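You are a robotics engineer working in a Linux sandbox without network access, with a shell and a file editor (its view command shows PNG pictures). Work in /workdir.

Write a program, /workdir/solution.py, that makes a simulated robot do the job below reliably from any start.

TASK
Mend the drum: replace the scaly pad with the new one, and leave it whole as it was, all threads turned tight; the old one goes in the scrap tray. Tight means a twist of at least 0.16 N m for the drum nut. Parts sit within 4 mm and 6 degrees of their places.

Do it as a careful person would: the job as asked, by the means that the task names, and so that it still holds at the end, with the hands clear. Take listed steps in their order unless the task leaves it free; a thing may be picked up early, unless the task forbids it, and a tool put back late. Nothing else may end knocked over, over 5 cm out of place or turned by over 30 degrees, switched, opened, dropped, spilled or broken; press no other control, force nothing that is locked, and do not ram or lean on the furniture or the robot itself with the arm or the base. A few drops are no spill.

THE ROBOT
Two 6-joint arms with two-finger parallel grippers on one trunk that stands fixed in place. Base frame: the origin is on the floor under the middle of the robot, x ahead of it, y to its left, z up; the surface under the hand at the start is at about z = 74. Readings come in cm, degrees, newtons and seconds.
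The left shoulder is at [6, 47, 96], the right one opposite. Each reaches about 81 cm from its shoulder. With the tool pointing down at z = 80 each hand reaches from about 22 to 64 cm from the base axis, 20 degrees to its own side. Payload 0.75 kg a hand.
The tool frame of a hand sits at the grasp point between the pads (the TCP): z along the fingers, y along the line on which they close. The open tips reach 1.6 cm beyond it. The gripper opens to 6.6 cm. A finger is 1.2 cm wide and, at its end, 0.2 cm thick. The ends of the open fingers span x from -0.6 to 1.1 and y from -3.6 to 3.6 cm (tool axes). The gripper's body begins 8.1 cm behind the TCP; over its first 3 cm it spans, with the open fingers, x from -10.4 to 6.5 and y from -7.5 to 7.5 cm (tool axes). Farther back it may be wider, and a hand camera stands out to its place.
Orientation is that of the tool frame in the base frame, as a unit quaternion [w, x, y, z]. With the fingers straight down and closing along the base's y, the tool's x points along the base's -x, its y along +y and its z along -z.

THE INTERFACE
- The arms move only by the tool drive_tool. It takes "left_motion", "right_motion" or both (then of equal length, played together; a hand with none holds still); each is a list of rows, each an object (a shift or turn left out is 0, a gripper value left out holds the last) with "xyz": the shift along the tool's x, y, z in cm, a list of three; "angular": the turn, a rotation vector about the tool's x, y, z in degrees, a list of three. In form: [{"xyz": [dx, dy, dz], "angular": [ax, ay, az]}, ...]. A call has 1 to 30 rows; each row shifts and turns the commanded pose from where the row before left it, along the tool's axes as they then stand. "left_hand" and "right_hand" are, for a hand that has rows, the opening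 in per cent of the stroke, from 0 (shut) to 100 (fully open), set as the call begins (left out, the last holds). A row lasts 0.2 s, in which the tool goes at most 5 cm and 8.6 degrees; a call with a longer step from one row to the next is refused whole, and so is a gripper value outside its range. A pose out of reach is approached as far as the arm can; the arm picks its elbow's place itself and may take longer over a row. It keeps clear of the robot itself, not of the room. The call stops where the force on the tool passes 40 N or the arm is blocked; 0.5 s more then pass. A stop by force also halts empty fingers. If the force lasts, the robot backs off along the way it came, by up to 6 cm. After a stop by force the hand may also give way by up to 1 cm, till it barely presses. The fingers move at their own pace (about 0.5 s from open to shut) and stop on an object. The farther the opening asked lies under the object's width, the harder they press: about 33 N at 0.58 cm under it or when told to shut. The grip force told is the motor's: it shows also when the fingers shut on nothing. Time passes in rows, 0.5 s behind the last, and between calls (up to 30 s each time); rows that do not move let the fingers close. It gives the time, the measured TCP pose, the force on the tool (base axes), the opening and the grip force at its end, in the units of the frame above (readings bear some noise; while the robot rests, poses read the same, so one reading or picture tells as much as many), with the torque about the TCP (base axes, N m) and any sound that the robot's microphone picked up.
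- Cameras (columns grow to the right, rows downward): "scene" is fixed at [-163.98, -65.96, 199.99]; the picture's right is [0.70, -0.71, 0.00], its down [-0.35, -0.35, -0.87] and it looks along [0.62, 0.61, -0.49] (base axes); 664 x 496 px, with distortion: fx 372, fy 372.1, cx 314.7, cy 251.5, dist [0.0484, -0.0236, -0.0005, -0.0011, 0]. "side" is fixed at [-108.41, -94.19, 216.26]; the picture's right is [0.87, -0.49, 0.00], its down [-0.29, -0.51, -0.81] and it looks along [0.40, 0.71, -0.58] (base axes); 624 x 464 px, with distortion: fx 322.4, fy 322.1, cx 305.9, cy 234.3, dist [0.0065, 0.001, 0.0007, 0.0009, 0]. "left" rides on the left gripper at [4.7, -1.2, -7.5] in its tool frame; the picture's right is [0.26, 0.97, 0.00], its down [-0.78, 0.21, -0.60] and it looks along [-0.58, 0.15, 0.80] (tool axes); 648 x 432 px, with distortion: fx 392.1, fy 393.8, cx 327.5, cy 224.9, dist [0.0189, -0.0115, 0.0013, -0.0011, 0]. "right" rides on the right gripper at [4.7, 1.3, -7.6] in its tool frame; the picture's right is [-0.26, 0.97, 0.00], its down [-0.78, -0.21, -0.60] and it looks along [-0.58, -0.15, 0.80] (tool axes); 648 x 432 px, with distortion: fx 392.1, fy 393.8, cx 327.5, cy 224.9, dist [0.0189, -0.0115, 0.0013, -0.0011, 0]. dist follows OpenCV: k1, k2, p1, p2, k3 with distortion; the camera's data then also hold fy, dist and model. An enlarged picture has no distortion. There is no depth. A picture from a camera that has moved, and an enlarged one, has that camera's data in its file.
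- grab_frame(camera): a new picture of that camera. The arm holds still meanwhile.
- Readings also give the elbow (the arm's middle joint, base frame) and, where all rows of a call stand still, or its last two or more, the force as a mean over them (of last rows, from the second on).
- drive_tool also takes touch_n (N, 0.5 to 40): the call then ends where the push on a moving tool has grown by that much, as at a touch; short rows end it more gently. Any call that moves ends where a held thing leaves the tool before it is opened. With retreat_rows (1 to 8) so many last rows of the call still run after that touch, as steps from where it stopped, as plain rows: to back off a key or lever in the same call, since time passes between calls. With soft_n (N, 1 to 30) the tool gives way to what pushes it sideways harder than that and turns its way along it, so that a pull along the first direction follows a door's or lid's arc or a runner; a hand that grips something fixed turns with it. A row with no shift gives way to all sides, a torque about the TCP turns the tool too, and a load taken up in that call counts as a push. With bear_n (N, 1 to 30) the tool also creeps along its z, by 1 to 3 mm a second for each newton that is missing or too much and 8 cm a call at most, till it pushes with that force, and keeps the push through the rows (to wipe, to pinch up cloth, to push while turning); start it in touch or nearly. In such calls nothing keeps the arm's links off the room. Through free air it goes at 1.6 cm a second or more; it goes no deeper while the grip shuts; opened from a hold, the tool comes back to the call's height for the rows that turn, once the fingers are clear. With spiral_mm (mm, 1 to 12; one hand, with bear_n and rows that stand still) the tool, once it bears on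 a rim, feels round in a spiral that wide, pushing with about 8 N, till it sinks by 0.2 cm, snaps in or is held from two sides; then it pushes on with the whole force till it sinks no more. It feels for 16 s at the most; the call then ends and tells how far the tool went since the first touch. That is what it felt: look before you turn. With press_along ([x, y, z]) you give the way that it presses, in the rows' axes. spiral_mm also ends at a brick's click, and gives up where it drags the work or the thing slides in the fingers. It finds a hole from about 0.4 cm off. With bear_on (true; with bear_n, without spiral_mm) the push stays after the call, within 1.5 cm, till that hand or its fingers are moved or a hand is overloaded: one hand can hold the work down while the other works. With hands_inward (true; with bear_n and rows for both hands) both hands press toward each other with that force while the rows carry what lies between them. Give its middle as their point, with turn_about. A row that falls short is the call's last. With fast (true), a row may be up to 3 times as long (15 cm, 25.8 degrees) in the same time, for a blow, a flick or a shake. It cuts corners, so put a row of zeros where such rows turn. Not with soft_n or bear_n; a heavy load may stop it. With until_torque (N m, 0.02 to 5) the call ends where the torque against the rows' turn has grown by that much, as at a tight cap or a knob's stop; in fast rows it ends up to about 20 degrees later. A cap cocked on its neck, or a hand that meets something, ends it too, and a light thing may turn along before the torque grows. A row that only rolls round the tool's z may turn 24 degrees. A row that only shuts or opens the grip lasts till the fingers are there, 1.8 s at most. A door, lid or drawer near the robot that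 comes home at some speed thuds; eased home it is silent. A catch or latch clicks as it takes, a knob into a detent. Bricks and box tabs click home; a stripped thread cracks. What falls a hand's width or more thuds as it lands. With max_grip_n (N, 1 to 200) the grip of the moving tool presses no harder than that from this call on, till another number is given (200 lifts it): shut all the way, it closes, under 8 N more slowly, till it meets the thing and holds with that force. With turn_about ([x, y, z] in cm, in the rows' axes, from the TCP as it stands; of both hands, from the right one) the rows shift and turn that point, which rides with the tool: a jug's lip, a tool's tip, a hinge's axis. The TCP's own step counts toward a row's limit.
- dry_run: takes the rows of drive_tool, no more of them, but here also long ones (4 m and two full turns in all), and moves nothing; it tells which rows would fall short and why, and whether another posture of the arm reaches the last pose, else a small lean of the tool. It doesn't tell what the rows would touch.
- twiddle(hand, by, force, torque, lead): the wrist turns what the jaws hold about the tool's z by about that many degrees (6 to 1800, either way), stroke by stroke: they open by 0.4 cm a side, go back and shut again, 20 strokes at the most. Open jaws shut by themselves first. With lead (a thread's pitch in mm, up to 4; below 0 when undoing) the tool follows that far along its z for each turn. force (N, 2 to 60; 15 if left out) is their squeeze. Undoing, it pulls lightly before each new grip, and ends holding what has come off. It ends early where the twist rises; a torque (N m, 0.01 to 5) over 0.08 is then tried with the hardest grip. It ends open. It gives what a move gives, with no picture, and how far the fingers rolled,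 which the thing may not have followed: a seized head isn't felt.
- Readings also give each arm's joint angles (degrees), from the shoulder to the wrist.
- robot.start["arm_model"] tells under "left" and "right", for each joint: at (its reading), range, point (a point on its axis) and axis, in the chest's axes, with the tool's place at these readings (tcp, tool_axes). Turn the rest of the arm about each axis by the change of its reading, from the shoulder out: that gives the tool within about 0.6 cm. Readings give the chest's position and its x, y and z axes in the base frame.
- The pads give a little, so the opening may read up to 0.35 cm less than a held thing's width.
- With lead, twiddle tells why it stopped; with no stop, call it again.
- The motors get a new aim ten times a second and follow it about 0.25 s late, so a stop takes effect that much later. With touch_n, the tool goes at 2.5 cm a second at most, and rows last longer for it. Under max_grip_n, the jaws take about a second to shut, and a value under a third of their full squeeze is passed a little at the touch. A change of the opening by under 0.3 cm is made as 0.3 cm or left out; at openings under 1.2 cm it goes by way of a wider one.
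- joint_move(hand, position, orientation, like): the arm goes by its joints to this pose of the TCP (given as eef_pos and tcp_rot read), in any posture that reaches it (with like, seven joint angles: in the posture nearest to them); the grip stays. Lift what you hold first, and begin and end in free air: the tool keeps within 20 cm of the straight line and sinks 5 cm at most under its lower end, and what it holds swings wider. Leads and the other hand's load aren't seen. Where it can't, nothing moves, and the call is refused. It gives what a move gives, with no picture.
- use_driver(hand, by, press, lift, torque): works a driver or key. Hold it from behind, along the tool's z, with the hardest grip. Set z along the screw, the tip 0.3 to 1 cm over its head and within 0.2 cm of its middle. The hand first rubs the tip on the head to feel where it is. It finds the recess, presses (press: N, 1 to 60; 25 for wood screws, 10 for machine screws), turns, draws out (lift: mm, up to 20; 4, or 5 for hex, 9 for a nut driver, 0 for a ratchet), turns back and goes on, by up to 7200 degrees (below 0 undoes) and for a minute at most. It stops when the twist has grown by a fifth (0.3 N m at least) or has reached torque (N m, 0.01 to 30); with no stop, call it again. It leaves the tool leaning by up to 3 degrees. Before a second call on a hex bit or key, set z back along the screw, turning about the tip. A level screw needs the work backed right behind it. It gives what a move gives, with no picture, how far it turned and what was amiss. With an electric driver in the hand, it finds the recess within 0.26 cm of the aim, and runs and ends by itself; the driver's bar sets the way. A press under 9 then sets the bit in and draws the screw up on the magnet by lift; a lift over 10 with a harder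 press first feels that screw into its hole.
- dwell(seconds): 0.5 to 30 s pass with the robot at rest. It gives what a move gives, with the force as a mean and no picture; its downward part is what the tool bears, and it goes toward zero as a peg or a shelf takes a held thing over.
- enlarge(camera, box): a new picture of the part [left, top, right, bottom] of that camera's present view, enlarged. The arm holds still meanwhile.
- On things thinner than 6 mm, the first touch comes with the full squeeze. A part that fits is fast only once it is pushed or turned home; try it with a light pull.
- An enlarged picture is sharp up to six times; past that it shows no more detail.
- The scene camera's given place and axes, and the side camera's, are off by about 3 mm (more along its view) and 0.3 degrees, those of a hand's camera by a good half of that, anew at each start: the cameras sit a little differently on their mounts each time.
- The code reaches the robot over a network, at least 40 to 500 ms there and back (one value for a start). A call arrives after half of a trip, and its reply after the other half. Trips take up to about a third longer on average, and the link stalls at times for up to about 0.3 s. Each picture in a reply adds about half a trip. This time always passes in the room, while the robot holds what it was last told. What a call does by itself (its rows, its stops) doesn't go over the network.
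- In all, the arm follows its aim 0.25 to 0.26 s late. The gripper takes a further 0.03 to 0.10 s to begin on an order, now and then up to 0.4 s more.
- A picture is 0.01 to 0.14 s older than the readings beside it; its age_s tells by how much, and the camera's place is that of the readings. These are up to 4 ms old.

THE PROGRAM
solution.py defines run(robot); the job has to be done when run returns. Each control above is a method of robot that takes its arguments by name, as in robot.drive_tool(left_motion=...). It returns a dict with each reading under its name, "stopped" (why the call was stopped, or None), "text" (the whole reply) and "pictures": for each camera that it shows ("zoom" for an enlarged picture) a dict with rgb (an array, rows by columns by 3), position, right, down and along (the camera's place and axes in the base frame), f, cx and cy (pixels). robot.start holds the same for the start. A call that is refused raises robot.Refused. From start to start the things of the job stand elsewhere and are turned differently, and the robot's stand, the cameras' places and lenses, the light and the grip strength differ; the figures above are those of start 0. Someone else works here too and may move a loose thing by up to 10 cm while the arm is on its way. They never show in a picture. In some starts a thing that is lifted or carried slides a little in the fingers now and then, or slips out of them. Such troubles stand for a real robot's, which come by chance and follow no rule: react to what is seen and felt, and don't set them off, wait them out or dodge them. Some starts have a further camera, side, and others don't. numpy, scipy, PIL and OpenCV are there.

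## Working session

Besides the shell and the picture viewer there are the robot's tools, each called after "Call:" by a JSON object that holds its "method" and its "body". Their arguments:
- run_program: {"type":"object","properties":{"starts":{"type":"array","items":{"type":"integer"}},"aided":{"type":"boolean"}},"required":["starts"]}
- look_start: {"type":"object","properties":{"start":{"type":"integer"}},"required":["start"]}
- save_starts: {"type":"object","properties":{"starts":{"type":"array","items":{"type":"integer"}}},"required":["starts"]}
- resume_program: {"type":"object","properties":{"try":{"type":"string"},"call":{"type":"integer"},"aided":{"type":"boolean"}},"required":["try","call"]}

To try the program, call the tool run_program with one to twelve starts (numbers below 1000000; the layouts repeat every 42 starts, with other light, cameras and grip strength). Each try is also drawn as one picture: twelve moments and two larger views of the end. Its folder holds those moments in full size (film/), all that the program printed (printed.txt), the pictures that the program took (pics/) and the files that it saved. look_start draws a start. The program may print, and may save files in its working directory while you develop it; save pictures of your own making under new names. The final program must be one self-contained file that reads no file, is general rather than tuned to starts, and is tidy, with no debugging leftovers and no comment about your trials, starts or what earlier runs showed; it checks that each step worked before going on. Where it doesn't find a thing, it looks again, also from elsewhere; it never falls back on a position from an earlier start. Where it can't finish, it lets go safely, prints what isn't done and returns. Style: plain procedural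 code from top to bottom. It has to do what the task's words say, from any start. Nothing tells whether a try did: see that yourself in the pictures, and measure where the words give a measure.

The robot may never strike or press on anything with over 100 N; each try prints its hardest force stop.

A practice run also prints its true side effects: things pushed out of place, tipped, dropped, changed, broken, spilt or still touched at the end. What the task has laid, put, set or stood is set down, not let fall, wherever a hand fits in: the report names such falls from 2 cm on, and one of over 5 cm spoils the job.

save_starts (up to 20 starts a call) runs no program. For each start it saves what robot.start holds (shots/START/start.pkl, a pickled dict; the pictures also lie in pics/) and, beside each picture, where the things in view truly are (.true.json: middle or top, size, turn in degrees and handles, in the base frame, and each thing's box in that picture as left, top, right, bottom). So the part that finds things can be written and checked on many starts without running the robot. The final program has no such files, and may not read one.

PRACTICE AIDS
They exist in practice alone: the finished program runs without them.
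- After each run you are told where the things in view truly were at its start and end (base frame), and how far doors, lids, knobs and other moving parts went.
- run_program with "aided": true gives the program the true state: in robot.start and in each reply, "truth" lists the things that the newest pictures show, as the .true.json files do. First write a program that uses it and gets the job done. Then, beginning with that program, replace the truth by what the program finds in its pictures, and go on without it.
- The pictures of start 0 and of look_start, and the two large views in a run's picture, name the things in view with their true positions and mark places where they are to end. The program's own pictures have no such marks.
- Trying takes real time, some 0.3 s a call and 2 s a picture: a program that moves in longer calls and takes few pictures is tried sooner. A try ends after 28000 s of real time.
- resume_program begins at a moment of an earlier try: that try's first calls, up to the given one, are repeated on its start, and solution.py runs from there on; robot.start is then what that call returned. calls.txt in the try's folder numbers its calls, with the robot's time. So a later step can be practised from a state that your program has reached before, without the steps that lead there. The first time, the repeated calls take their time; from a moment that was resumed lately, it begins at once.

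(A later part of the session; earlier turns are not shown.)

```bash
cd /workdir; cat src/c_eye.py src/d_calib.py src/e_survey.py
```

```text
# ---------------------------------------------------------------- pictures

def camera_axes(picture):
    return Rotation.from_matrix(np.stack([picture['right'], picture['down'], picture['along']], 1)).as_matrix()


def project(view, points):
    local = (points - view.eye) @ view.axes
    depth = np.maximum(local[..., 2], .5)
    x, y = local[..., 0] / depth, local[..., 1] / depth
    k1, k2, p1, p2, k3 = view.dist
    r2 = np.minimum(x * x + y * y, 1.5)
    gain = 1 + r2 * (k1 + r2 * (k2 + r2 * k3))
    x, y = x * gain + 2 * p1 * x * y + p2 * (r2 + 2 * x * x), y * gain + p1 * (r2 + 2 * y * y) + 2 * p2 * x * y
    return np.stack([x, y], -1) * view.focal + view.centre


def new_view(picture, eye, axes):
    image = 16 * np.sqrt(picture['rgb'].astype(np.float32))
    slope = np.linalg.norm(cv2.Sobel(cv2.GaussianBlur(image, (0, 0), 1.), cv2.CV_32F, 1, 0) / 8, axis=2)
    covered = np.ones(image.shape[:2], np.uint8)
    covered[3:-3, 3:-3] = 0
    return SimpleNamespace(image=image, grain=max(.5, float(np.median(slope))), covered=covered, eye=eye, axes=axes,
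                           focal=np.array([picture['f'], picture.get('fy', picture['f'])]),
                           centre=np.array([picture['cx'], picture['cy']]), dist=picture.get('dist', np.zeros(5)))


def cover(view, points, margin):
    """Mark the part of the picture that lies behind a convex body."""
    hull = cv2.convexHull(np.clip(project(view, points), -5000, 5000).astype(np.int32))
    cv2.fillConvexPoly(view.covered, hull, 1)
    cv2.polylines(view.covered, [hull], True, 1, 2 * margin)


def finger_edges(arm):
    closed = (STROKE - link.now[arm.name + '_opening']) / 2
    return (FINGERS + np.array([[[0, closed, 0]], [[0, -closed, 0]]])) * [1, -arm.side, 1]


def view_of(arm, picture):
    p, rot = pose(arm)
    view = new_view(picture, p + rot @ arm.eye, rot @ arm.eye_axes)
    view.q, view.tcp, view.rot = joints(arm), p, rot
    for finger in finger_edges(arm):
        ends = [finger[1] + 3.5 * (finger[0] - finger[1]), finger[2] + 2.6 * (finger[3] - finger[2])]
        cover(view, p + np.vstack([finger, ends]) @ rot.T, 4)
    return view


def look(arm):
    return view_of(arm, link.robot.grab_frame(camera=arm.name)['pictures'][arm.name])


def sample(image, pixels, mode=cv2.INTER_LINEAR):
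    pixels = pixels.astype(np.float32)
    return cv2.remap(image, pixels[..., 0], pixels[..., 1], mode, borderMode=cv2.BORDER_REPLICATE)


def find_edges(view, points, tangents, window):
    """Look for an edge across each model point. Gives how far off it is (pixels), how clear it is,
    and how that distance changes as the point moves."""
    pixels = project(view, points)
    along = project(view, points + .01 * tangents) - pixels
    along /= np.linalg.norm(along, axis=1)[:, None] + 1e-12
    normal = along[:, ::-1] * [1, -1]
    rate = np.stack([((project(view, points + .01 * e) - pixels) * normal).sum(1) * 100 for e in np.eye(3)], 1)
    steps = np.arange(-window - 2, window + 2.01, .5)
    lines = pixels[:, None] + steps[None, :, None] * normal[:, None]
    profile = sum(sample(view.image, lines + shift * along[:, None]) for shift in (-1.5, 0, 1.5)) / 3
    slope = 2 * np.linalg.norm(gaussian_filter1d(profile, 1.6, axis=1, order=1), axis=2)
    peak = np.zeros(slope.shape, bool)
    peak[:, 3:-3] = (slope[:, 3:-3] >= slope[:, 2:-4]) & (slope[:, 3:-3] > slope[:, 4:-2])
    peak &= sample(view.covered, lines, cv2.INTER_NEAREST) == 0
    score = peak * np.minimum(slope, 12 * view.grain + .2 * slope) * np.exp(-.5 * (steps / (.7 * window)) ** 2)
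    row, best = np.arange(len(points)), np.clip(score.argmax(1), 1, len(steps) - 2)
    before, top, after = slope[row, best - 1], slope[row, best], slope[row, best + 1]
    distance = steps[best] + .25 * np.clip((before - after) / np.minimum(before - 2 * top + after, -1e-6), -1, 1)
    return distance, peak[row, best] * top / view.grain, rate


def robust_step(rates, distances, weights, scale, stiffness, pull):
    """Least-squares step in which outliers count for little; stiffness draws it toward pull."""
    x = np.zeros(rates.shape[1])
    for spread in (2 * scale, 1.5 * scale, scale, scale, scale, scale):
        w = weights / (1 + ((rates @ x - distances) / spread) ** 2) / max(scale, 1) ** 2
        x = np.linalg.solve(rates.T @ (w[:, None] * rates) + stiffness, rates.T @ (w * distances) + stiffness @ pull)
    return x


def calibrate_camera(arm, picture):
    """Find the camera's place on the hand from the edges of the open fingers. False if they aren't found."""
    arm.eye_axes = read_pose(arm)[1].T @ camera_axes(picture)
    mount = MOUNT * [1, -arm.side, 1]
    view = new_view(picture, mount, arm.eye_axes)
    points, tangents = [], []
    for finger in finger_edges(arm):
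        for a, b, count, end in zip(finger[:-1], finger[1:], (12, 6, 12), (.12, .2, .12)):
            points += [a + t * (b - a) for t in np.linspace(end, 1 - end, count)]
            tangents += [b - a] * count
    best = -1
    for seed in np.vstack([np.zeros(3), .35 * np.eye(3), -.35 * np.eye(3)]):
        view.eye = mount + seed
        for window in (20, 16, 10, 5, 3):
            distance, clear, rate = find_edges(view, np.array(points), np.array(tangents), window)
            view.eye = view.eye + robust_step(-rate, distance, 1. * (clear > 3), window / 5, 2 * np.eye(3), mount - view.eye)
        support = np.mean((np.abs(distance) < 1) & (clear > 3))
        if support > best:
            best, arm.eye = support, view.eye
        if best > .9:
            break
    return best > .65


# ---------------------------------------------------------------- finding round parts

def circle(x, y, radius, z, count):
    angles = np.linspace(0, 2 * np.pi, count, endpoint=False)
    outward = np.stack([np.cos(angles), np.sin(angles), np.zeros(count)], 1)
    return radius * outward + [x, y, z], outward


def hidden(points, eye, solids):
    """Which of the points lie behind or inside one of the cylinders."""
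    ray = eye - points
    a, b = (ray[:, :2] ** 2).sum(1), (points[:, :2] * ray[:, :2]).sum(1)
    result = np.zeros(len(points), bool)
    for radius, low, high in solids:
        square = b * b - a * ((points[:, :2] ** 2).sum(1) - (radius - .03) ** 2)
        root = np.sqrt(np.maximum(square, 0))
        t0, t1 = (low + .02 - points[:, 2]) / ray[:, 2], (high - .02 - points[:, 2]) / ray[:, 2]
        enter = np.maximum(np.maximum((-b - root) / a, np.minimum(t0, t1)), 0)
        leave = np.minimum(np.minimum((-b + root) / a, np.maximum(t0, t1)), 1)
        result |= (square > 0) & (enter < leave)
    return result


def outline(shape, eye):
    """Points and tangents along the edges of a shape that can be seen from eye."""
    per_cm = 70 / np.linalg.norm(eye - [0, 0, shape.solids[0][2]])
    points, tangents = [], []
    rims = [(ring, 0) for ring in shape.rings]
    for radius, low, high in shape.solids:
        if (0, 0, radius, high) not in shape.rings:
            rims.append(((0, 0, radius, high), -1 if eye[2] > high else 1))
        rims.append(((0, 0, radius, low), 1 if eye[2] > low else -1))
        count = int((high - low) * per_cm * np.hypot(*eye[:2]) / np.linalg.norm(eye - [0, 0, high]))
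        if count > 1 and np.hypot(*eye[:2]) > 1.3 * radius:
            for side in (-1, 1):
                angle = np.degrees(np.arctan2(eye[1], eye[0]) + side * np.arccos(radius / np.hypot(*eye[:2])))
                points.append(radius * heading(angle) + np.linspace(low, high, count + 2)[1:-1, None] * UP)
                tangents.append(np.tile(UP, (count, 1)))
    for ring, half in rims:
        rim, outward = circle(*ring, int(np.clip(2 * np.pi * ring[2] * per_cm, 12, 130)))
        keep = half * ((eye - rim) * outward).sum(1) >= 0
        points.append(rim[keep])
        tangents.append(np.cross(UP, outward[keep]))
    points, tangents = np.vstack(points), np.vstack(tangents)
    keep = ~hidden(points, eye, shape.solids)
    return points[keep], tangents[keep]


def measure(view, shape, p, rot, window):
    points, tangents = outline(shape, np.linalg.solve(rot, view.eye - p))
    points, tangents = points @ rot.T, tangents @ rot.T
    keep = sample(view.covered, project(view, p + points)[None], cv2.INTER_NEAREST)[0] == 0
    if not keep.any():
        return np.zeros(0), np.zeros(0), np.zeros((0, 6)), len(keep)
    distance, clear, rate = find_edges(view, p + points[keep], tangents[keep], window)
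    return distance, clear, np.hstack([rate, np.radians(np.cross(points[keep], rate))]), len(keep)


def fit(views, shape, p, rot=UPRIGHT, play=ON_TABLE, windows=(8, 5, 3, 2)):
    """Draw a shape onto the edges in the views. play tells how far it may be off along, and turned
    about, the camera's level direction of sight, its side and the vertical. The result holds the
    shape's foot and axes, the share of its outline that is in view, and the share of that on edges."""
    side = np.cross(UP, views[0].rot[:, 1])
    frame = np.kron(np.eye(2), turn([0, 0, np.degrees(np.arctan2(side[1], side[0]))]))
    stiffness = frame @ np.diag(.6 / np.array(play) ** 2) @ frame.T
    total = np.zeros(6)
    for window in tuple(windows) + (None,):
        distance, clear, rate, count = zip(*[measure(view, shape, p, rot, window or 4) for view in views])
        distance, clear, rate = np.concatenate(distance), np.concatenate(clear), np.vstack(rate)
        if window:
            x = robust_step(rate, distance, np.clip((clear - 2) / 3, 0, 1), window / 4, stiffness, -total)
            p, rot, total = p + x[:3], turn(x[3:]) @ rot, total + x
    on_edge = (np.abs(distance) < 1) & (clear > 3)
    return SimpleNamespace(p=p, rot=rot, seen=len(distance) / sum(count), support=on_edge.sum() / max(len(distance), 20))


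def turn_to_holes(view, shape, p, rot):
    """Turn the wheel's model about its axis till its holes match those in the picture."""
    holes = SimpleNamespace(solids=shape.solids, rings=shape.rings[:6])
    scores = []
    for angle in range(0, 60, 4):
        distance, clear = measure(view, holes, p, rot @ turn([0, 0, angle]), 3)[:2]
        scores.append((np.clip(clear - 2, 0, 6) * np.exp(-distance ** 2 / 8)).sum())
    return rot @ turn([0, 0, 4 * np.argmax(scores)])


def plan(view, centre, half, cell):
    """The picture as a map of the level plane through centre: places, colours and what isn't covered."""
    steps = np.arange(-half, half + cell / 2, cell)
    places = centre + np.stack(np.meshgrid(steps, steps, [0], indexing='xy'), -1)[:, :, 0]
    pixels = project(view, places)
    blur = .4 * cell * view.focal[0] / np.linalg.norm(centre - view.eye)
    return (places, sample(cv2.GaussianBlur(view.image, (0, 0), max(blur, .5)), pixels),
            sample(view.covered, pixels, cv2.INTER_NEAREST) == 0)


def tint(colours):
    return 2 * np.log((colours[..., [0, 2]] + 4) / (colours[..., 1:2] + 4))


def spot(view, part, foot, radius):
    """The likeliest places of a part's foot within radius of foot, by its round face and its colour."""
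    size, height = part.face
    cell = size / 10
    places, colours, free = plan(view, foot + height * UP, radius + 1.4 * size, cell)
    gx, gy = cv2.Sobel(colours, cv2.CV_32F, 1, 0) / 8, cv2.Sobel(colours, cv2.CV_32F, 0, 1) / 8
    inner = cv2.erode(free.astype(np.float32), np.ones((3, 3)))
    weight = inner / ((gx * gx + gy * gy).sum(2) + (4 * view.grain) ** 2)
    x, y = np.meshgrid(np.arange(-13., 14), np.arange(-13., 14))
    ring = np.exp(-.5 * (np.hypot(x, y) - 10) ** 2) / (x * x + y * y + 1e-9)

    def gather(image, kernel):
        return cv2.filter2D(image.astype(np.float32), -1, kernel, borderType=cv2.BORDER_CONSTANT)

    whole = ring * (x * x + y * y)
    edge = gather((gx * gx - gy * gy).sum(2) * weight, ring * (x * x - y * y))
    edge += gather(2 * (gx * gy).sum(2) * weight, ring * 2 * x * y)
    edge /= .7 * gather(inner, whole) + .3 * whole.sum()
    disc = 1. * (np.hypot(x, y) < 9.3) * (np.hypot(x, y) >= 10 * part.bore / size)
    alike = np.exp(-.5 * ((tint(colours) - part.tint) ** 2).sum(2) / .22 ** 2)
    score = edge * gather(alike * free, disc) / (.7 * gather(free, disc) + .3 * disc.sum())
    score *= np.linalg.norm(places[..., :2] - foot[:2], axis=2) <= radius
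    peaks = (score == cv2.dilate(score, np.ones((7, 7)))) & (score > max(.03, .5 * score.max()))
    return (places[peaks] - height * UP)[np.argsort(-score[peaks])[:3]]


def locate(view, part, foot, radius, play=ON_TABLE, shape=None):
    """Find an upright part whose foot is within radius of the given place, or give None."""
    shape = shape or part
    pixels = part.face[0] * view.focal[0] / np.linalg.norm(foot + part.face[1] * UP - view.eye)
    windows = [w for w in (20, 14, 9, 6, 4) if w < max(pixels / 6, 5)]
    best = None
    for rise in (0, -.6, .6):
        for place in spot(view, part, foot + rise * max(play[2], .6) * UP, radius):
            if part is WHEEL:
                found = fit([view], SimpleNamespace(solids=shape.solids, rings=[]), place, UPRIGHT, play, windows)
                found = fit([view], shape, found.p, turn_to_holes(view, shape, found.p, found.rot), play, (6, 4, 3, 2))
            else:
                found = fit([view], shape, place, UPRIGHT, play, windows + [3, 2])
            if found.seen > .3 and found.support > (best.support if best else FAIR):
                best = found
        if best and best.support > GOOD:
            break
    return best


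def refit(view, shape, p, rot, play, shifts):
    """Fit a shape where it is expected, and if that is poor, also from each of the shifted places."""
    best = fit([view], shape, p, rot, play, (6, 4, 3, 2))
    if best.support < GOOD:
        for shift in shifts:
            found = fit([view], shape, p + shift, rot, play, (5, 3, 2))
            if found.seen > .3 and found.support > best.support + .02:
                best = found
    return best if best.support > FAIR else None


def stack(parts):
    """The wheel with the given parts on top of it and the axle, as one shape."""
    solids, rings = list(WHEEL.solids), list(WHEEL.rings)
    for part in parts:
        rise = part.seat - WHEEL.seat
        solids += [(radius, low + rise, high + rise) for radius, low, high in part.solids]
        rings += [(x, y, radius, z + rise) for x, y, radius, z in part.rings[:1]]
    if BUSH not in parts:
        solids.append((.3, PIN_TOP - 1.6 - WHEEL.seat, PIN_TOP - .1 - WHEEL.seat))
    return SimpleNamespace(solids=solids, rings=rings)


# ---------------------------------------------------------------- calibration

def note_sighting(arm, view, wheel):
    arm.sightings.append((view.q, view.rot.T @ (wheel.p - view.tcp), view.rot.T @ wheel.rot[:, 2]))


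def sighted(arm, sighting, offset):
    """The wheel's foot and axis by one sighting, if the joints read wrong by offset."""
    q, foot, axis = sighting
    p, rot, _ = forward(arm, q + offset)
    return p + rot @ foot, rot @ axis


def fit_offsets(arms):
    """Find the errors of the joint readings that make all sightings show one upright wheel."""
    def misses(x):
        result = [x[2:] / 1.8]
        for arm, offset in zip(arms, x[2:].reshape(-1, 6)):
            for sighting in arm.sightings:
                foot, axis = sighted(arm, sighting, offset)
                result += [(foot - [x[0], x[1], WHEEL.seat]) / .1, axis[:2] / .006]
        return np.concatenate(result)

    first = sighted(arms[0], arms[0].sightings[0], arms[0].offset)[0]
    x = least_squares(misses, np.r_[first[:2], np.zeros(6 * len(arms))], loss='soft_l1', f_scale=2).x
    for arm, offset in zip(arms, x[2:].reshape(-1, 6)):
        arm.offset = offset
        arm.drum = sighted(arm, arm.sightings[-1], offset)[0]
    return misses(x)


def view_from(arm, target, pitch, distance, swing=0):
    """Look at target from that distance, with the fingers raised by at least pitch."""
    ray = arm.eye_axes @ [0, -.2, .98]
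    for pitch in range(pitch, 65, 3):
        rot = pointing(bearing(arm, target) + swing, pitch)
        p = target - rot @ (distance * ray + arm.eye)
        if stretch(arm, p, rot) < 57.5:
            break
    go_over(arm, p, rot, opening=STROKE)
    return look(arm)


def find_drum(arms, arm):
    """Search the table for the drum's wheel, and calibrate the arm on a first view of it."""
    gazes = [other.drum for other in arms if other.drum is not None]
    gazes += [np.array([x, y, WHEEL.seat]) for x, y in ((41, 0), (41, -15), (41, 15), (30, 0), (54, 0))]
    for gaze in gazes:
        view = view_from(arm, gaze, 0, 36)
        wheel = locate(view, WHEEL, gaze, 16, UNKNOWN, stack([COLLAR, NUT, BUSH]))
        if wheel and wheel.seen > .6:
            note_sighting(arm, view, wheel)
            fit_offsets([other for other in arms if other.sightings])
            return
    raise Trouble('the drum was not found')


def calibrate(arms, arm):
    rest_of_stack = stack([COLLAR, NUT, BUSH])
    find_drum(arms, arm)
    for pitch, distance, swing in ((24, 25, 0), (5, 27, -30 * arm.side), (5, 27, 30 * arm.side), (0, 24, 0)):
        view = view_from(arm, arm.drum + 1.2 * UP, pitch, distance, swing)
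        wheel = locate(view, WHEEL, arm.drum, 4, UNKNOWN, rest_of_stack)
        if wheel:
            note_sighting(arm, view, wheel)
            fit_offsets([other for other in arms if other.sightings])
    if len(arm.sightings) < 3:
        raise Trouble('the %s arm could not be calibrated' % arm.name)



# ---------------------------------------------------------------- the surroundings

def bare_table(views, centre):
    """A map round centre: its places, and how far from each the smooth, bare table top goes on."""
    bare, rough = False, False
    for view in views:
        places, colours, free = plan(view, centre, 24, .5)
        free = cv2.erode(free.astype(np.uint8), np.ones((3, 3)), borderValue=0) > 0
        shades, tints = np.log(colours + 4), tint(colours)
        slope = np.hypot(cv2.Sobel(shades, cv2.CV_32F, 1, 0), cv2.Sobel(shades, cv2.CV_32F, 0, 1)).max(2) / 8
        near = free & (np.linalg.norm(places - centre, axis=2) < 11) & (np.linalg.norm(tints - TABLE_TINT, axis=2) < .4)
        usual = np.median(tints[near], axis=0) if near.any() else TABLE_TINT
        bare = bare | free & (np.linalg.norm(tints - usual, axis=2) < .08)
        rough = rough | free & (slope > .014)
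    return places, .5 * cv2.distanceTransform(cv2.medianBlur(np.uint8(bare & ~rough), 3), cv2.DIST_L2, 5)


def choose_places(arm, parts, tall):
    """Give each part a free place on the table beside the board, well away from the tall thing."""
    centre = at_height(arm.drum + [0, 52 * arm.side, 0], TABLE)
    views = []
    for swing in (-12, 12, 0, -25, 25):
        target = at_height(arm.shoulder + 36 * heading(bearing(arm, centre) + swing), TABLE)
        views.append(view_from(arm, target, -10, 40))
        places, room = bare_table(views, centre)
        away = np.linalg.norm((places - arm.shoulder)[..., :2], axis=2)
        room *= (places[..., 0] > 31) & (away > 28) & (away < 50) & (np.linalg.norm((places - tall)[..., :2], axis=2) > 18)
        for part in parts:
            size = part.face[0]
            score = np.minimum(room - size, 3.5) - .04 * np.abs(away - 31 - 2 * size)
            best = np.unravel_index(score.argmax(), score.shape)
            part.place = places[best] if room[best] > size + 2 else None
            room = np.minimum(room, np.linalg.norm(places - places[best], axis=2) - size - 1)
        if len(views) > 1 and all(part.place is not None for part in parts):
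            return
    raise Trouble('there is no free place on the table for the parts')


def search(arm, part, foot, radius, shape=None, play=ON_TABLE):
    """Find an upright part near a place, looking from further sides if need be."""
    distance = 20 + 2.6 * part.face[0]
    for x, y in ((0, 0), (0, 1), (0, -1), (1, 0), (-1, 0), (1, 1), (1, -1)):
        target = foot + part.face[1] * UP + .6 * radius * np.array([x, y, 0])
        found = locate(view_from(arm, target, 0, distance), part, foot, radius, play, shape)
        if found and found.seen > .55:
            return found
    raise Trouble('the %s was not found' % part.name)


def find_tray(arm):
    """The middle of the scrap tray's floor."""
    for x, y in ((0, 26), (0, 33), (0, 19), (7, 26), (-7, 26)):
        centre = at_height(arm.drum + [x, y * arm.side, 0], BOARD + 2.2)
        places, colours, free = plan(view_from(arm, centre, -5, 42), centre, 26, .4)
        red = np.uint8(free & (np.linalg.norm(tint(colours) - TRAY_TINT, axis=2) < .42))
        count, labels, stats, _ = cv2.connectedComponentsWithStats(cv2.morphologyEx(red, cv2.MORPH_OPEN, np.ones((3, 3))))
        if count > 1:
            patch = places[labels == 1 + stats[1:, cv2.CC_STAT_AREA].argmax()]
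            middle, size, _ = cv2.minAreaRect(patch[:, :2].astype(np.float32))
            if 16.5 < min(size) and max(size) < 22:
                return at_height(middle, BOARD + .4)
    raise Trouble('the scrap tray was not found')
```

```bash
cd /workdir; cat src/f_parts.py src/g_pads.py src/h_job.py
```

```text
# ---------------------------------------------------------------- the small parts and the wheel

def on_axle(arm, z):
    """The point of the drum's axis at the height z, by this arm's last sight of the drum."""
    return arm.drum + (z - WHEEL.seat) * UP


def working(arm, place):
    return pointing(bearing(arm, place), PITCH)


def see_drum(arm, parts):
    """Measure the wheel from close above. parts are those that sit on it."""
    for _ in range(3):
        go_over(arm, on_axle(arm, PIN_TOP + 5), working(arm, arm.drum), opening=STROKE)
        view = look(arm)
        wheel = locate(view, WHEEL, arm.drum, 2.5, ON_DRUM, stack(parts))
        if wheel and np.linalg.norm(wheel.p - arm.drum) < 1.5:
            arm.drum = wheel.p + 5.5 * (wheel.rot[:, 2] - UP)
            return view, wheel
        arm.drum = (wheel or search(arm, WHEEL, arm.drum, 12, stack(parts), ON_DRUM)).p
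    raise Trouble('the drum could not be measured')


def pinch(arm, part, foot, axes=UPRIGHT):
    """Come down on a part from above and grip it."""
    rot = working(arm, foot)
    p = foot + part.pinch * UP - rot @ PINCH
    reach(arm, p + 1.5 * UP, rot, 1.5, opening=part.width + 2)
    settle(arm, p + 1.5 * UP, rot, .2, .5, 3)
    settle(arm, p, rot, .08, .12, 8)
    p, rot = pose(arm)
    if abs(grip(arm, 0) - part.width) > .35:
        grip(arm, part.width + 2)
        reach(arm, p + 5 * UP, rot, 1.5)
        raise Trouble('the fingers did not close on the %s as they should' % part.name)
    arm.holds = SimpleNamespace(part=part, p=rot.T @ (foot - p) * [1, 0, 1], rot=rot.T @ axes)


def held_foot(arm):
    p, rot = pose(arm)
    return p + rot @ arm.holds.p


def see_held(arm, view):
    """Measure how the part sits in the fingers, and mark what it hides in the view."""
    held = arm.holds
    if link.now[arm.name + '_opening'] < held.part.width - .6:
        raise Lost('the %s slipped out of the fingers' % held.part.name)
    shifts = [view.rot @ [x, 0, z] for x in (-.3, 0, .3) for z in (-.3, 0, .3, .6)]
    found = refit(view, held.part, view.tcp + view.rot @ held.p, view.rot @ held.rot, IN_HAND, shifts)
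    if found:
        held.p, held.rot = view.rot.T @ (found.p - view.tcp), view.rot.T @ found.rot
    rims = [circle(0, 0, radius, z, 24)[0] for radius, low, high in held.part.solids for z in (low, high)]
    cover(view, view.tcp + (held.p + np.vstack(rims) @ held.rot.T) @ view.rot.T, 5)
    return found is not None


def carrying(arm, foot):
    """The tool's pose at which the held part stands upright with its foot at the given place."""
    rot = working(arm, foot)
    rot = turn(np.degrees(np.cross(rot @ arm.holds.rot[:, 2], UP))) @ rot
    return foot - rot @ arm.holds.p, rot


def slide(arm, p, rot):
    """Go straight up or down in short steps, as along the axle. False if something is in the way."""
    start = pose(arm)[0][2]
    for z in np.linspace(start, p[2], int(np.ceil(abs(p[2] - start) / 1.4)) + 1)[1:]:
        travel(arm, at_height(p, z), rot, .7)
        settle(arm, at_height(p, z), rot, .15, .5, 2)
        if abs(load(arm)) > 2.5 * TOUCH:
            return False
    return True


def let_go(arm):
    """Open the fingers and rise clear of the part."""
    ease(arm)
    width, arm.holds = arm.holds.part.width, None
    grip(arm, width + 2)
    p, rot = pose(arm)
    reach(arm, p + 4 * UP, rot, 1.)


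def lift_off(arm):
    """Draw the held part up off the axle."""
    part = arm.holds.part
    foot = at_height(arm.drum, PIN_TOP - part.mouth + .8)
    if not slide(arm, at_height(pose(arm)[0], (foot - pose(arm)[1] @ arm.holds.p)[2]), pose(arm)[1]):
        raise Trouble('the %s sticks on the axle' % part.name)
    reach(arm, *carrying(arm, at_height(foot, PIN_TOP + 3.5)))
    see_held(arm, look(arm))


def set_down(arm):
    """Stand the held part on its place on the table."""
    part = arm.holds.part
    go_over(arm, *carrying(arm, part.place + 4 * UP))
    see_held(arm, look(arm))
    reach(arm, *carrying(arm, part.place + 1.2 * UP), 1.)
    if dive(arm, 2.5):
        raise Trouble('the %s did not meet the table' % part.name)
    part.place = held_foot(arm)
    let_go(arm)


def pick_up(arm, part):
    """Find a part on the table and lift it."""
    distance = 13 + part.face[0]
    for _ in range(4):
        view = view_from(arm, part.place + part.face[1] * UP, PITCH, distance)
        found = locate(view, part, part.place, 3)
        if found and np.linalg.norm(found.p - part.place) < 1.2:
            break
        part.place = (found or search(arm, part, part.place, 13)).p
    else:
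        raise Trouble('the %s does not stay put' % part.name)
    part.place = found.p
    pinch(arm, part, found.p, found.rot)
    reach(arm, *carrying(arm, part.place + 4 * UP), 1.)
    see_held(arm, look(arm))


def thread_on(arm, below):
    """Get the hole of the held part over the axle's tip. below are the parts that sit on the wheel."""
    part = arm.holds.part
    tries = [(0, 0), (1, 0), (-1, 0), (0, 1), (0, -1), (0, 0), (2, 0), (-2, 0), (1.4, 1.2), (-1.4, -1.2),
             (1.4, -1.2), (-1.4, 1.2), (0, 2), (0, -2), (3, 0), (-3, 0)]
    for number, (out, aside) in enumerate(tries):
        if number % 5 == 0:
            go_over(arm, *carrying(arm, on_axle(arm, PIN_TOP + 3.5)))
            view = look(arm)
            see_held(arm, view)
            if part is not WHEEL:
                wheel = locate(view, WHEEL, arm.drum, 1.5, ON_DRUM, stack(below))
                if wheel:
                    arm.drum = wheel.p + 5.5 * (wheel.rot[:, 2] - UP)
            reach(arm, *carrying(arm, on_axle(arm, PIN_TOP - part.mouth + 1.)), 1.)
        yaw = bearing(arm, arm.drum)
        aim = on_axle(arm, PIN_TOP - part.mouth + .4) + part.catch * (out * heading(yaw) + aside * heading(yaw + 90))
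        settle(arm, *carrying(arm, aim), .05, .2, 8)
        if dive(arm, held_foot(arm)[2] - aim[2] + 1.):
            return
        ease(arm, aim[2] - held_foot(arm)[2] + .1)
    raise Trouble('the %s did not go onto the axle' % part.name)


def put_on(arm, below, rise=0.):
    """Thread the held part onto the axle and lower it till it rests, so much above its seat."""
    part = arm.holds.part
    thread_on(arm, below)
    rest_at = on_axle(arm, part.seat + rise)
    if held_foot(arm)[2] > rest_at[2] + 1:
        slide(arm, *carrying(arm, rest_at + .5 * UP))
    dive(arm, 1.5)
    if abs(held_foot(arm)[2] - rest_at[2]) > .6:
        raise Trouble('the %s does not go down to its seat' % part.name)


# ---------------------------------------------------------------- bush and nut

def hold_down(arm):
    """Press on the wheel with the shut fingers, from the side."""
    yaw = bearing(arm, arm.drum) + 25 * arm.side
    p, rot = arm.drum + 3.5 * UP - 4.9 * heading(yaw), pointing(yaw, 69)
    go_over(arm, p - 9 * heading(yaw) + 3 * UP, rot, opening=0)
    reach(arm, p, rot, 1.5)
    settle(arm, p, rot, .25, .4, 3)
    if dive(arm, 2., 2 * TOUCH):
        raise Trouble('the second hand missed the wheel')


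def withdraw(arm):
    ease(arm, .5)
    p, rot = pose(arm)
    reach(arm, p - 10 * rot[:, 2], rot)
    rest(arm)


def pull_bush(arm, helper):
    see_drum(arm, [COLLAR, NUT, BUSH])
    hold_down(helper)
    pinch(arm, BUSH, on_axle(arm, BUSH.seat))
    link.heard = ''
    for _ in range(14):
        heave(arm, .5)
        if 'pop' in link.heard or held_foot(arm)[2] > on_axle(arm, BUSH.seat + 1)[2]:
            break
    lift_off(arm)
    withdraw(helper)


def roll(arm, angle, lead=0., per_row=24, **options):
    """Turn the hand clockwise about its own axis, and follow a thread of that lead."""
    count = int(abs(angle) / per_row) + 1
    return drive(arm, [{'xyz': [0, 0, lead * angle / 360 / count], 'angular': [0, 0, angle / count]}] * count, **options)


def wound(arm):
    """How far the wrist is turned clockwise."""
    return -arm.side * joints(arm)[5]


def twist(arm):
    """The torque (N m) against a clockwise turn."""
    return -pose(arm)[1][:, 2] @ link.now[arm.name + '_wrist_torque']


def grip_nut(arm, height, angle):
    """Grip the nut from straight above, with the wrist wound to the given angle."""
    p = on_axle(arm, height + 1.7)
    roll(arm, angle - wound(arm))
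    rot = pose(arm)[1]
    rot = turn(np.degrees(np.cross(rot[:, 2], -UP))) @ rot
    settle(arm, p, rot, .12, .2, 6)
    if abs(grip(arm, 0) - NUT.width) > .35:
        raise Trouble('the fingers did not close on the nut as they should')


def over_nut(arm, height):
    rot = pointing(bearing(arm, arm.drum), 0)
    reach(arm, on_axle(arm, height + 3.6), working(arm, arm.drum), 1.5, opening=NUT.width + 1.6)
    reach(arm, on_axle(arm, height + 2.), rot, 1.)


def leave_nut(arm):
    grip(arm, NUT.width + 1.6)
    roll(arm, -wound(arm))
    reach(arm, on_axle(arm, PIN_TOP + 3), working(arm, arm.drum), 1.5)


def nut_height(arm):
    """How high the nut's foot stands on the axle."""
    view, wheel = see_drum(arm, [])
    nut = refit(view, NUT, on_axle(arm, NUT.seat + .4), UPRIGHT, ON_AXLE, [z * UP for z in (-.4, .4)])
    if not nut:
        raise Trouble('the nut is not seen on the axle')
    return WHEEL.seat + nut.p[2] - wheel.p[2]


def unscrew(arm):
    """Turn the nut till it rests on the end of the thread."""
    for _ in range(3):
        height = nut_height(arm)
        strokes = int(np.ceil((NUT.seat + NUT_RUN - height) / THREAD * 360 / 300 + 1))
        over_nut(arm, height)
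        for _ in range(max(strokes, 2)):
            grip_nut(arm, height, 150)
            roll(arm, -300, THREAD)
            height = min(height + THREAD * 300 / 360, NUT.seat + NUT_RUN)
            grip(arm, NUT.width + 1.6)
        leave_nut(arm)
        height = nut_height(arm)
        if height > NUT.seat + NUT_RUN - .15:
            return height
    raise Trouble('the nut does not come up the thread')


def tighten(arm):
    """Run the nut down the thread and tighten it."""
    height = nut_height(arm)
    over_nut(arm, height)
    idle = []
    for stroke in range(12):
        grip_nut(arm, height, -150)
        while wound(arm) < 130:
            fast = height > NUT.seat + 2.5 * THREAD
            before = wound(arm)
            if idle and twist(arm) > np.median(idle) + .07:
                roll(arm, 4, THREAD)
            else:
                roll(arm, min(150 - before, 100 if fast else 15), THREAD, 24 if fast else 15, until_torque=.2)
                idle.append(twist(arm))
            height -= THREAD * (wound(arm) - before) / 360
            if twist(arm) > np.median(idle) + TIGHT:
                link.now = link.robot.dwell(seconds=.5)
                if twist(arm) > np.median(idle) + TIGHT - .03:
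                    leave_nut(arm)
                    if nut_height(arm) > NUT.seat + .25:
                        raise Trouble('the nut jams above its seat')
                    return
        grip(arm, NUT.width + 1.6)
    leave_nut(arm)
    raise Trouble('the nut does not get tight')


def press_home(arm):
    """Push the bush down till it snaps in."""
    for _ in range(20):
        if 'snap' in link.heard:
            return
        if load(arm) > 6 * TOUCH:
            break
        heave(arm, -.4)
    raise Trouble('the bush does not snap in')


# ---------------------------------------------------------------- the pads

def pad_grip(arm):
    """From a pad's foot to the tool that pinches its wall, and the tool's axes: the same on the whole way."""
    yaw = bearing(arm, arm.drum)
    for _ in range(3):
        wall = 5.25 * heading(yaw + 90 * arm.side)
        yaw = bearing(arm, arm.drum + wall)
    for pitch in range(30, 61, 3):
        rot = pointing(yaw, pitch)
        offset = at_height(wall - rot @ [.05, 0, .6], 10.2 + heading(pitch) @ [1.6, .9, 0])
        if stretch(arm, at_height(arm.drum, PIN_TOP + 2) + offset, rot) < 58.3:
            break
    return offset, rot


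def pinch_pad(arm, pad, foot, force):
    offset, rot = pad_grip(arm)
    go_over(arm, foot + offset + 4 * UP, rot, opening=4)
    settle(arm, foot + offset + 3.5 * UP, rot, .3, .6, 2)
    reach(arm, foot + offset, rot, 1.)
    settle(arm, foot + offset, rot, .1, .15, 6)
    p, rot = pose(arm)
    grip(arm, 0, force)
    arm.holds = SimpleNamespace(part=pad, p=rot.T @ (foot - p), rot=rot.T)
    return offset, rot


def leave_pad(arm):
    ease(arm)
    arm.holds = None
    grip(arm, 3.6)
    p, rot = pose(arm)
    reach(arm, p + 4 * UP - 1.5 * rot[:, 2], rot, 1.)
    reach(arm, at_height(p - 4 * rot[:, 2], max(p[2] + 8, PIN_TOP + 4)), rot)


def see_pad(arm, pad, foot, radius):
    """Measure a standing pad, from nearly straight above."""
    for _ in range(4):
        found = search(arm, pad, foot, radius, play=ON_DRUM)
        if np.linalg.norm((found.p - foot)[:2]) < 2:
            return found.p
        foot = found.p
    raise Trouble('the %s does not stay put' % pad.name)


def scrap_pad(arm):
    tray = find_tray(arm)
    foot = see_pad(arm, OLD_PAD, on_axle(arm, OLD_PAD.seat), 4)
    offset, rot = pinch_pad(arm, OLD_PAD, foot, 10)
    slide(arm, foot + offset + 10.5 * UP, rot)
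    reach(arm, at_height(foot, PIN_TOP + 2) + offset, rot, 1.5)
    reach(arm, at_height(tray, PIN_TOP + 2) + offset, rot, 2.)
    reach(arm, tray + offset + 4.5 * UP, rot, 2.)
    settle(arm, tray + offset + 1.2 * UP, rot, .3, .4, 4)
    dive(arm, 2.5)
    leave_pad(arm)
    see_pad(arm, OLD_PAD, tray, 4)


def see_cage(arm):
    """Measure the bare cage."""
    view = view_from(arm, on_axle(arm, PAD.seat + 8), PITCH, 28)
    shifts = [.5 * heading(angle) for angle in range(0, 360, 60)]
    cage = refit(view, CAGE, on_axle(arm, PAD.seat), UPRIGHT, ON_DRUM, shifts)
    return cage


def fit_pad(arm, observer):
    see_cage(observer)
    rest(observer)
    see_cage(arm)
    foot = see_pad(arm, PAD, PAD.place, 13)
    offset, rot = pinch_pad(arm, PAD, foot, 2.5)
    reach(arm, foot + offset + 3 * UP, rot, 1.)
    reach(arm, at_height(foot, PIN_TOP + 2) + offset, rot, 2.)
    reach(arm, on_axle(arm, PIN_TOP + 2) + offset, rot, 2.)
    reach(arm, on_axle(arm, PAD.seat + 11.5) + offset, rot, 1.5)
    settle(arm, on_axle(arm, PAD.seat + 10.5) + offset, rot, .08, .3, 8)
    look(arm)
    for swing in (-25, 25):
        view_from(observer, on_axle(observer, PAD.seat + 12), 20, 38, swing)
    slide(arm, on_axle(arm, PAD.seat + .6) + offset, rot)
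    dive(arm, 1.5)
    leave_pad(arm)
    look(observer)
    rest(observer)


# ---------------------------------------------------------------- the job

def take_off(arm, part, on_wheel, height=None):
    _, wheel = see_drum(arm, on_wheel)
    pinch(arm, part, on_axle(arm, height or part.seat), wheel.rot if part is WHEEL else UPRIGHT)
    lift_off(arm)
    set_down(arm)


def prepare(left, right):
    for arm in (left, right):
        if not calibrate_camera(arm, link.robot.start['pictures'][arm.name]):
            raise Trouble('the fingers are not seen')
    for arm in (left, right):
        rest(arm)
    calibrate([left, right], left)
    PAD.place = search(left, PAD, at_height(left.drum + [0, 25, 0], BOARD), 22).p
    rest(left)
    calibrate([left, right], right)
    rest(right)
    worker, helper = sorted((left, right), key=lambda arm: np.linalg.norm(arm.drum - arm.shoulder))
    choose_places(worker, [WHEEL, NUT, COLLAR, BUSH], PAD.place)
    return worker, helper


def strip(worker, helper):
    pull_bush(worker, helper)
    set_down(worker)
    take_off(worker, NUT, [], unscrew(worker))
    take_off(worker, COLLAR, [COLLAR])
    take_off(worker, WHEEL, [])
    rest(worker)


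def rebuild(worker):
    see_cage(worker)
    pick_up(worker, WHEEL)
    put_on(worker, [])
    let_go(worker)
    pick_up(worker, COLLAR)
    put_on(worker, [])
    let_go(worker)
    pick_up(worker, NUT)
    put_on(worker, [COLLAR], NUT_RUN)
    let_go(worker)
    tighten(worker)
    pick_up(worker, BUSH)
    link.heard = ''
    put_on(worker, [COLLAR, NUT])
    press_home(worker)
    let_go(worker)
    see_drum(worker, [COLLAR, NUT, BUSH])
    rest(worker)


def run(robot):
    link.robot, link.now = robot, robot.start
    left, right = new_arm('left', robot.start), new_arm('right', robot.start)
    try:
        worker, helper = prepare(left, right)
        strip(worker, helper)
        scrap_pad(right)
        fit_pad(left, right)
        rest(left)
        rebuild(worker)
    except Trouble as trouble:
        print('Not done:', trouble)
```

```bash
cd /workdir; cat lib.py show.py; ls runs | tail -8; ls runs/029_start3 | head -20; nproc; df -h . | tail -1; du -sh runs
```

```text
import sys, pickle, json
from dev import readlog, sheet, plot, Image
import glob
for f in sorted(glob.glob('/workdir/src/[a-y]_*.py')): exec(compile(open(f).read(), f, 'exec'))
np.set_printoptions(precision=2, suppress=True, linewidth=200)
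def decode(p):
    p=dict(p)
    if p['rgb'].ndim<3: p['rgb']=cv2.imdecode(p['rgb'],1)
    return p
def boot(start):
    link.now=start; A={}
    for h in ('left','right'):
        A[h]=new_arm(h,start); A[h].ok=calibrate_camera(A[h],decode(start['pictures'][h]))
    return A
def frames(d):
    last=None; out={}
    for n,name,k,r in readlog(d):
        if 'left_eef_pos' in r: last=r
        if name=='grab_frame' and k['camera'] in ('left','right'): out[n]=(k['camera'],r['pictures'][k['camera']],last,{t['name']:t for t in r.get('truth',[])})
    return out
def vw(A,fr):
    link.now=fr[2]; return view_of(A[fr[0]],decode(fr[1]))
def overlay(view,items,s=1):
    im=np.clip((view.image/16)**2,0,255); im=255*(im/255)**.75
    im[view.covered>0]=im[view.covered>0]*.7+[25,0,25]; im=cv2.resize(im.astype(np.uint8),None,fx=s,fy=s,interpolation=cv2.INTER_CUBIC)
    for shape,f in items:
        if f is None: continue
        P,T=outline(shape,np.linalg.solve(f.rot,view.eye-f.p)); P=f.p+P@f.rot.T; T=T@f.rot.T; uv=project(view,P); d,cl,_=find_edges(view,P,T,2)
        for (u,v),dd,c in zip(uv,d,cl):
            if 0<=u<648 and 0<=v<432 and not view.covered[int(v),int(u)]: cv2.circle(im,(int((u+.5)*s),int((v+.5)*s)),1,(0,255,0) if abs(dd)<1 and c>2.5 else (255,0,0),-1)
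    return im
def tiles(ims,labels,cols,scale=1,out='tmp/m.png'):
    T=[]
    for im,l in zip(ims,labels):
        t=cv2.resize(im,None,fx=scale,fy=scale,interpolation=cv2.INTER_AREA); cv2.putText(t,str(l),(4,14),0,.5,(255,255,0),1); T.append(t)
    while len(T)%cols: T.append(T[0]*0)
    Image.fromarray(np.vstack([np.hstack(T[i:i+cols]) for i in range(0,len(T),cols)])).save(out)

def bundle(items,build,x0,sig,names,iters=3,play=(3,3,5)):
    """items: (view,key,fitresult); build(x,key)->shape. Linearised bundle with free poses."""
    x=np.array(x0,float)
    for it in range(iters):
        H=np.diag(1/np.array(sig)**2); g=H@(np.array(x0)-x); rr=[]
        for k,(v,key,f) in enumerate(items):
            sh=build(x,key); f2=fit([v],sh,f.p,f.rot,play,(3,2,2)); f.p,f.rot,f.support=f2.p,f2.rot,f2.support
            e=np.linalg.solve(f.rot,v.eye-f.p); P,T=outline(sh,e); W=f.p+P@f.rot.T
            keep=sample(v.covered,project(v,W)[None],cv2.INTER_NEAREST)[0]==0; P=P[keep];T=T[keep];W=W[keep]
            d,cl,rate=find_edges(v,W,T@f.rot.T,2); Jp=np.hstack([rate,np.radians(np.cross(W-f.p,rate))])
            # parameter derivatives through matching of rims
            def prims(s): return np.array(list(s.rings)+[(0,0,r,z) for r,a,b in s.solids for z in (a,b)],float)
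            Q=prims(sh); rad=np.hypot(P[:,None,0]-Q[None,:,0],P[:,None,1]-Q[None,:,1]); side=T[:,2]>.5
            cost=abs(rad-Q[None,:,2])*10+np.where(side[:,None],.01,1)*abs(P[:,None,2]-Q[None,:,3]); j=cost.argmin(1)
            out=np.c_[(P[:,:2]-Q[j,:2])/Q[j,2:3],0*d]; Jx=[]
            for i in range(len(x)):
                y=x.copy(); y[i]+=1e-3; D=(prims(build(y,key))-Q)[j]/1e-3
                dP=np.c_[D[:,:2],D[:,3]]+out*D[:,2:3]; Jx.append(((dP@f.rot.T)*rate).sum(1))
            Jx=np.array(Jx).T; w=np.clip((cl-2)/3,0,1)/(1+(d/.6)**2)
            A=Jp.T@(w[:,None]*Jp)+np.eye(6)*.01; B=Jp.T@(w[:,None]*Jx); S=np.linalg.solve(A,B)
            H+=Jx.T@(w[:,None]*Jx)-B.T@S; g+=Jx.T@(w*d)-S.T@(Jp.T@(w*d)); rr.append(np.median(abs(d[w>.2])))
        x+=np.linalg.solve(H,g); sd=np.sqrt(np.diag(np.linalg.inv(H)))
        print('res %.3f sup %.2f'%(np.mean(rr),np.mean([f.support for _,_,f in items])),' '.join('%s=%.3f(%.3f)'%t for t in zip(names,x,sd)))
    return x
PARTS={p.name:p for p in (WHEEL,COLLAR,NUT,BUSH,PAD,OLD_PAD)}
def shots(d,s=None):
    """yields n, arm, view, record, truth for every hand picture of a run"""
    L=readlog(d); st=L[0][3]
    if 'arm_model' not in st or 'left' not in st.get('pictures',{}) or st['clock']>0: st=pickle.load(open('shots/%s/start.pkl'%d.split('start')[1],'rb'))
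    A=boot(st); last=L[0][3]
    for n,name,k,r in L:
        if 'left_eef_pos' in r: last=r
        if name=='grab_frame' and k['camera'] in A:
            for h,a in r['arms'].items(): A[h].offset=a['offset']; A[h].drum=a['drum']; A[h].holds=a['holds'] and SimpleNamespace(**dict(a['holds'],part=PARTS[a['holds']['part']]))
            link.now=last; arm=A[k['camera']]
            yield n,arm,view_of(arm,decode(r['pictures'][k['camera']])),r,{t['name']:t for t in r.get('truth',[])}
def crop(view,items,centre,half=70,s=3.5):
    im=overlay(view,items,s); u=(project(view,centre)+.5)*s; h=int(half*s)
    im=np.pad(im,((h,h),(h,h),(0,0))); u=np.clip(u,0,[648*s-1,432*s-1]).astype(int); return im[u[1]:u[1]+2*h,u[0]:u[0]+2*h].copy()
import sys
from dev import *
P=logpics(sys.argv[1]); cols=int(sys.argv[2]); sc=float(sys.argv[3])
ks=[k for k in P if isinstance(k,int)]
if len(sys.argv)>4:
    sel=[]
    for a in sys.argv[4:]:
        if '-' in a: lo,hi=map(int,a.split('-')); sel+=[k for k in ks if lo<=k<=hi]
        else: sel.append(int(a))
    ks=sel
sheet([dec(P[k])['rgb'] for k in ks],[f"{k} {P[k]['cam']}" for k in ks],cols,sc); print(ks)
025_start29
026_start0
026_start3
027_start1
028_start0
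028_start3
029_start0
029_start3
calls.txt
film
film.png
log.pkl
notes.txt
pics
printed.txt
solution.py
2
/dev/vda        252G  2.3G   79G   3% /
643M	runs
```

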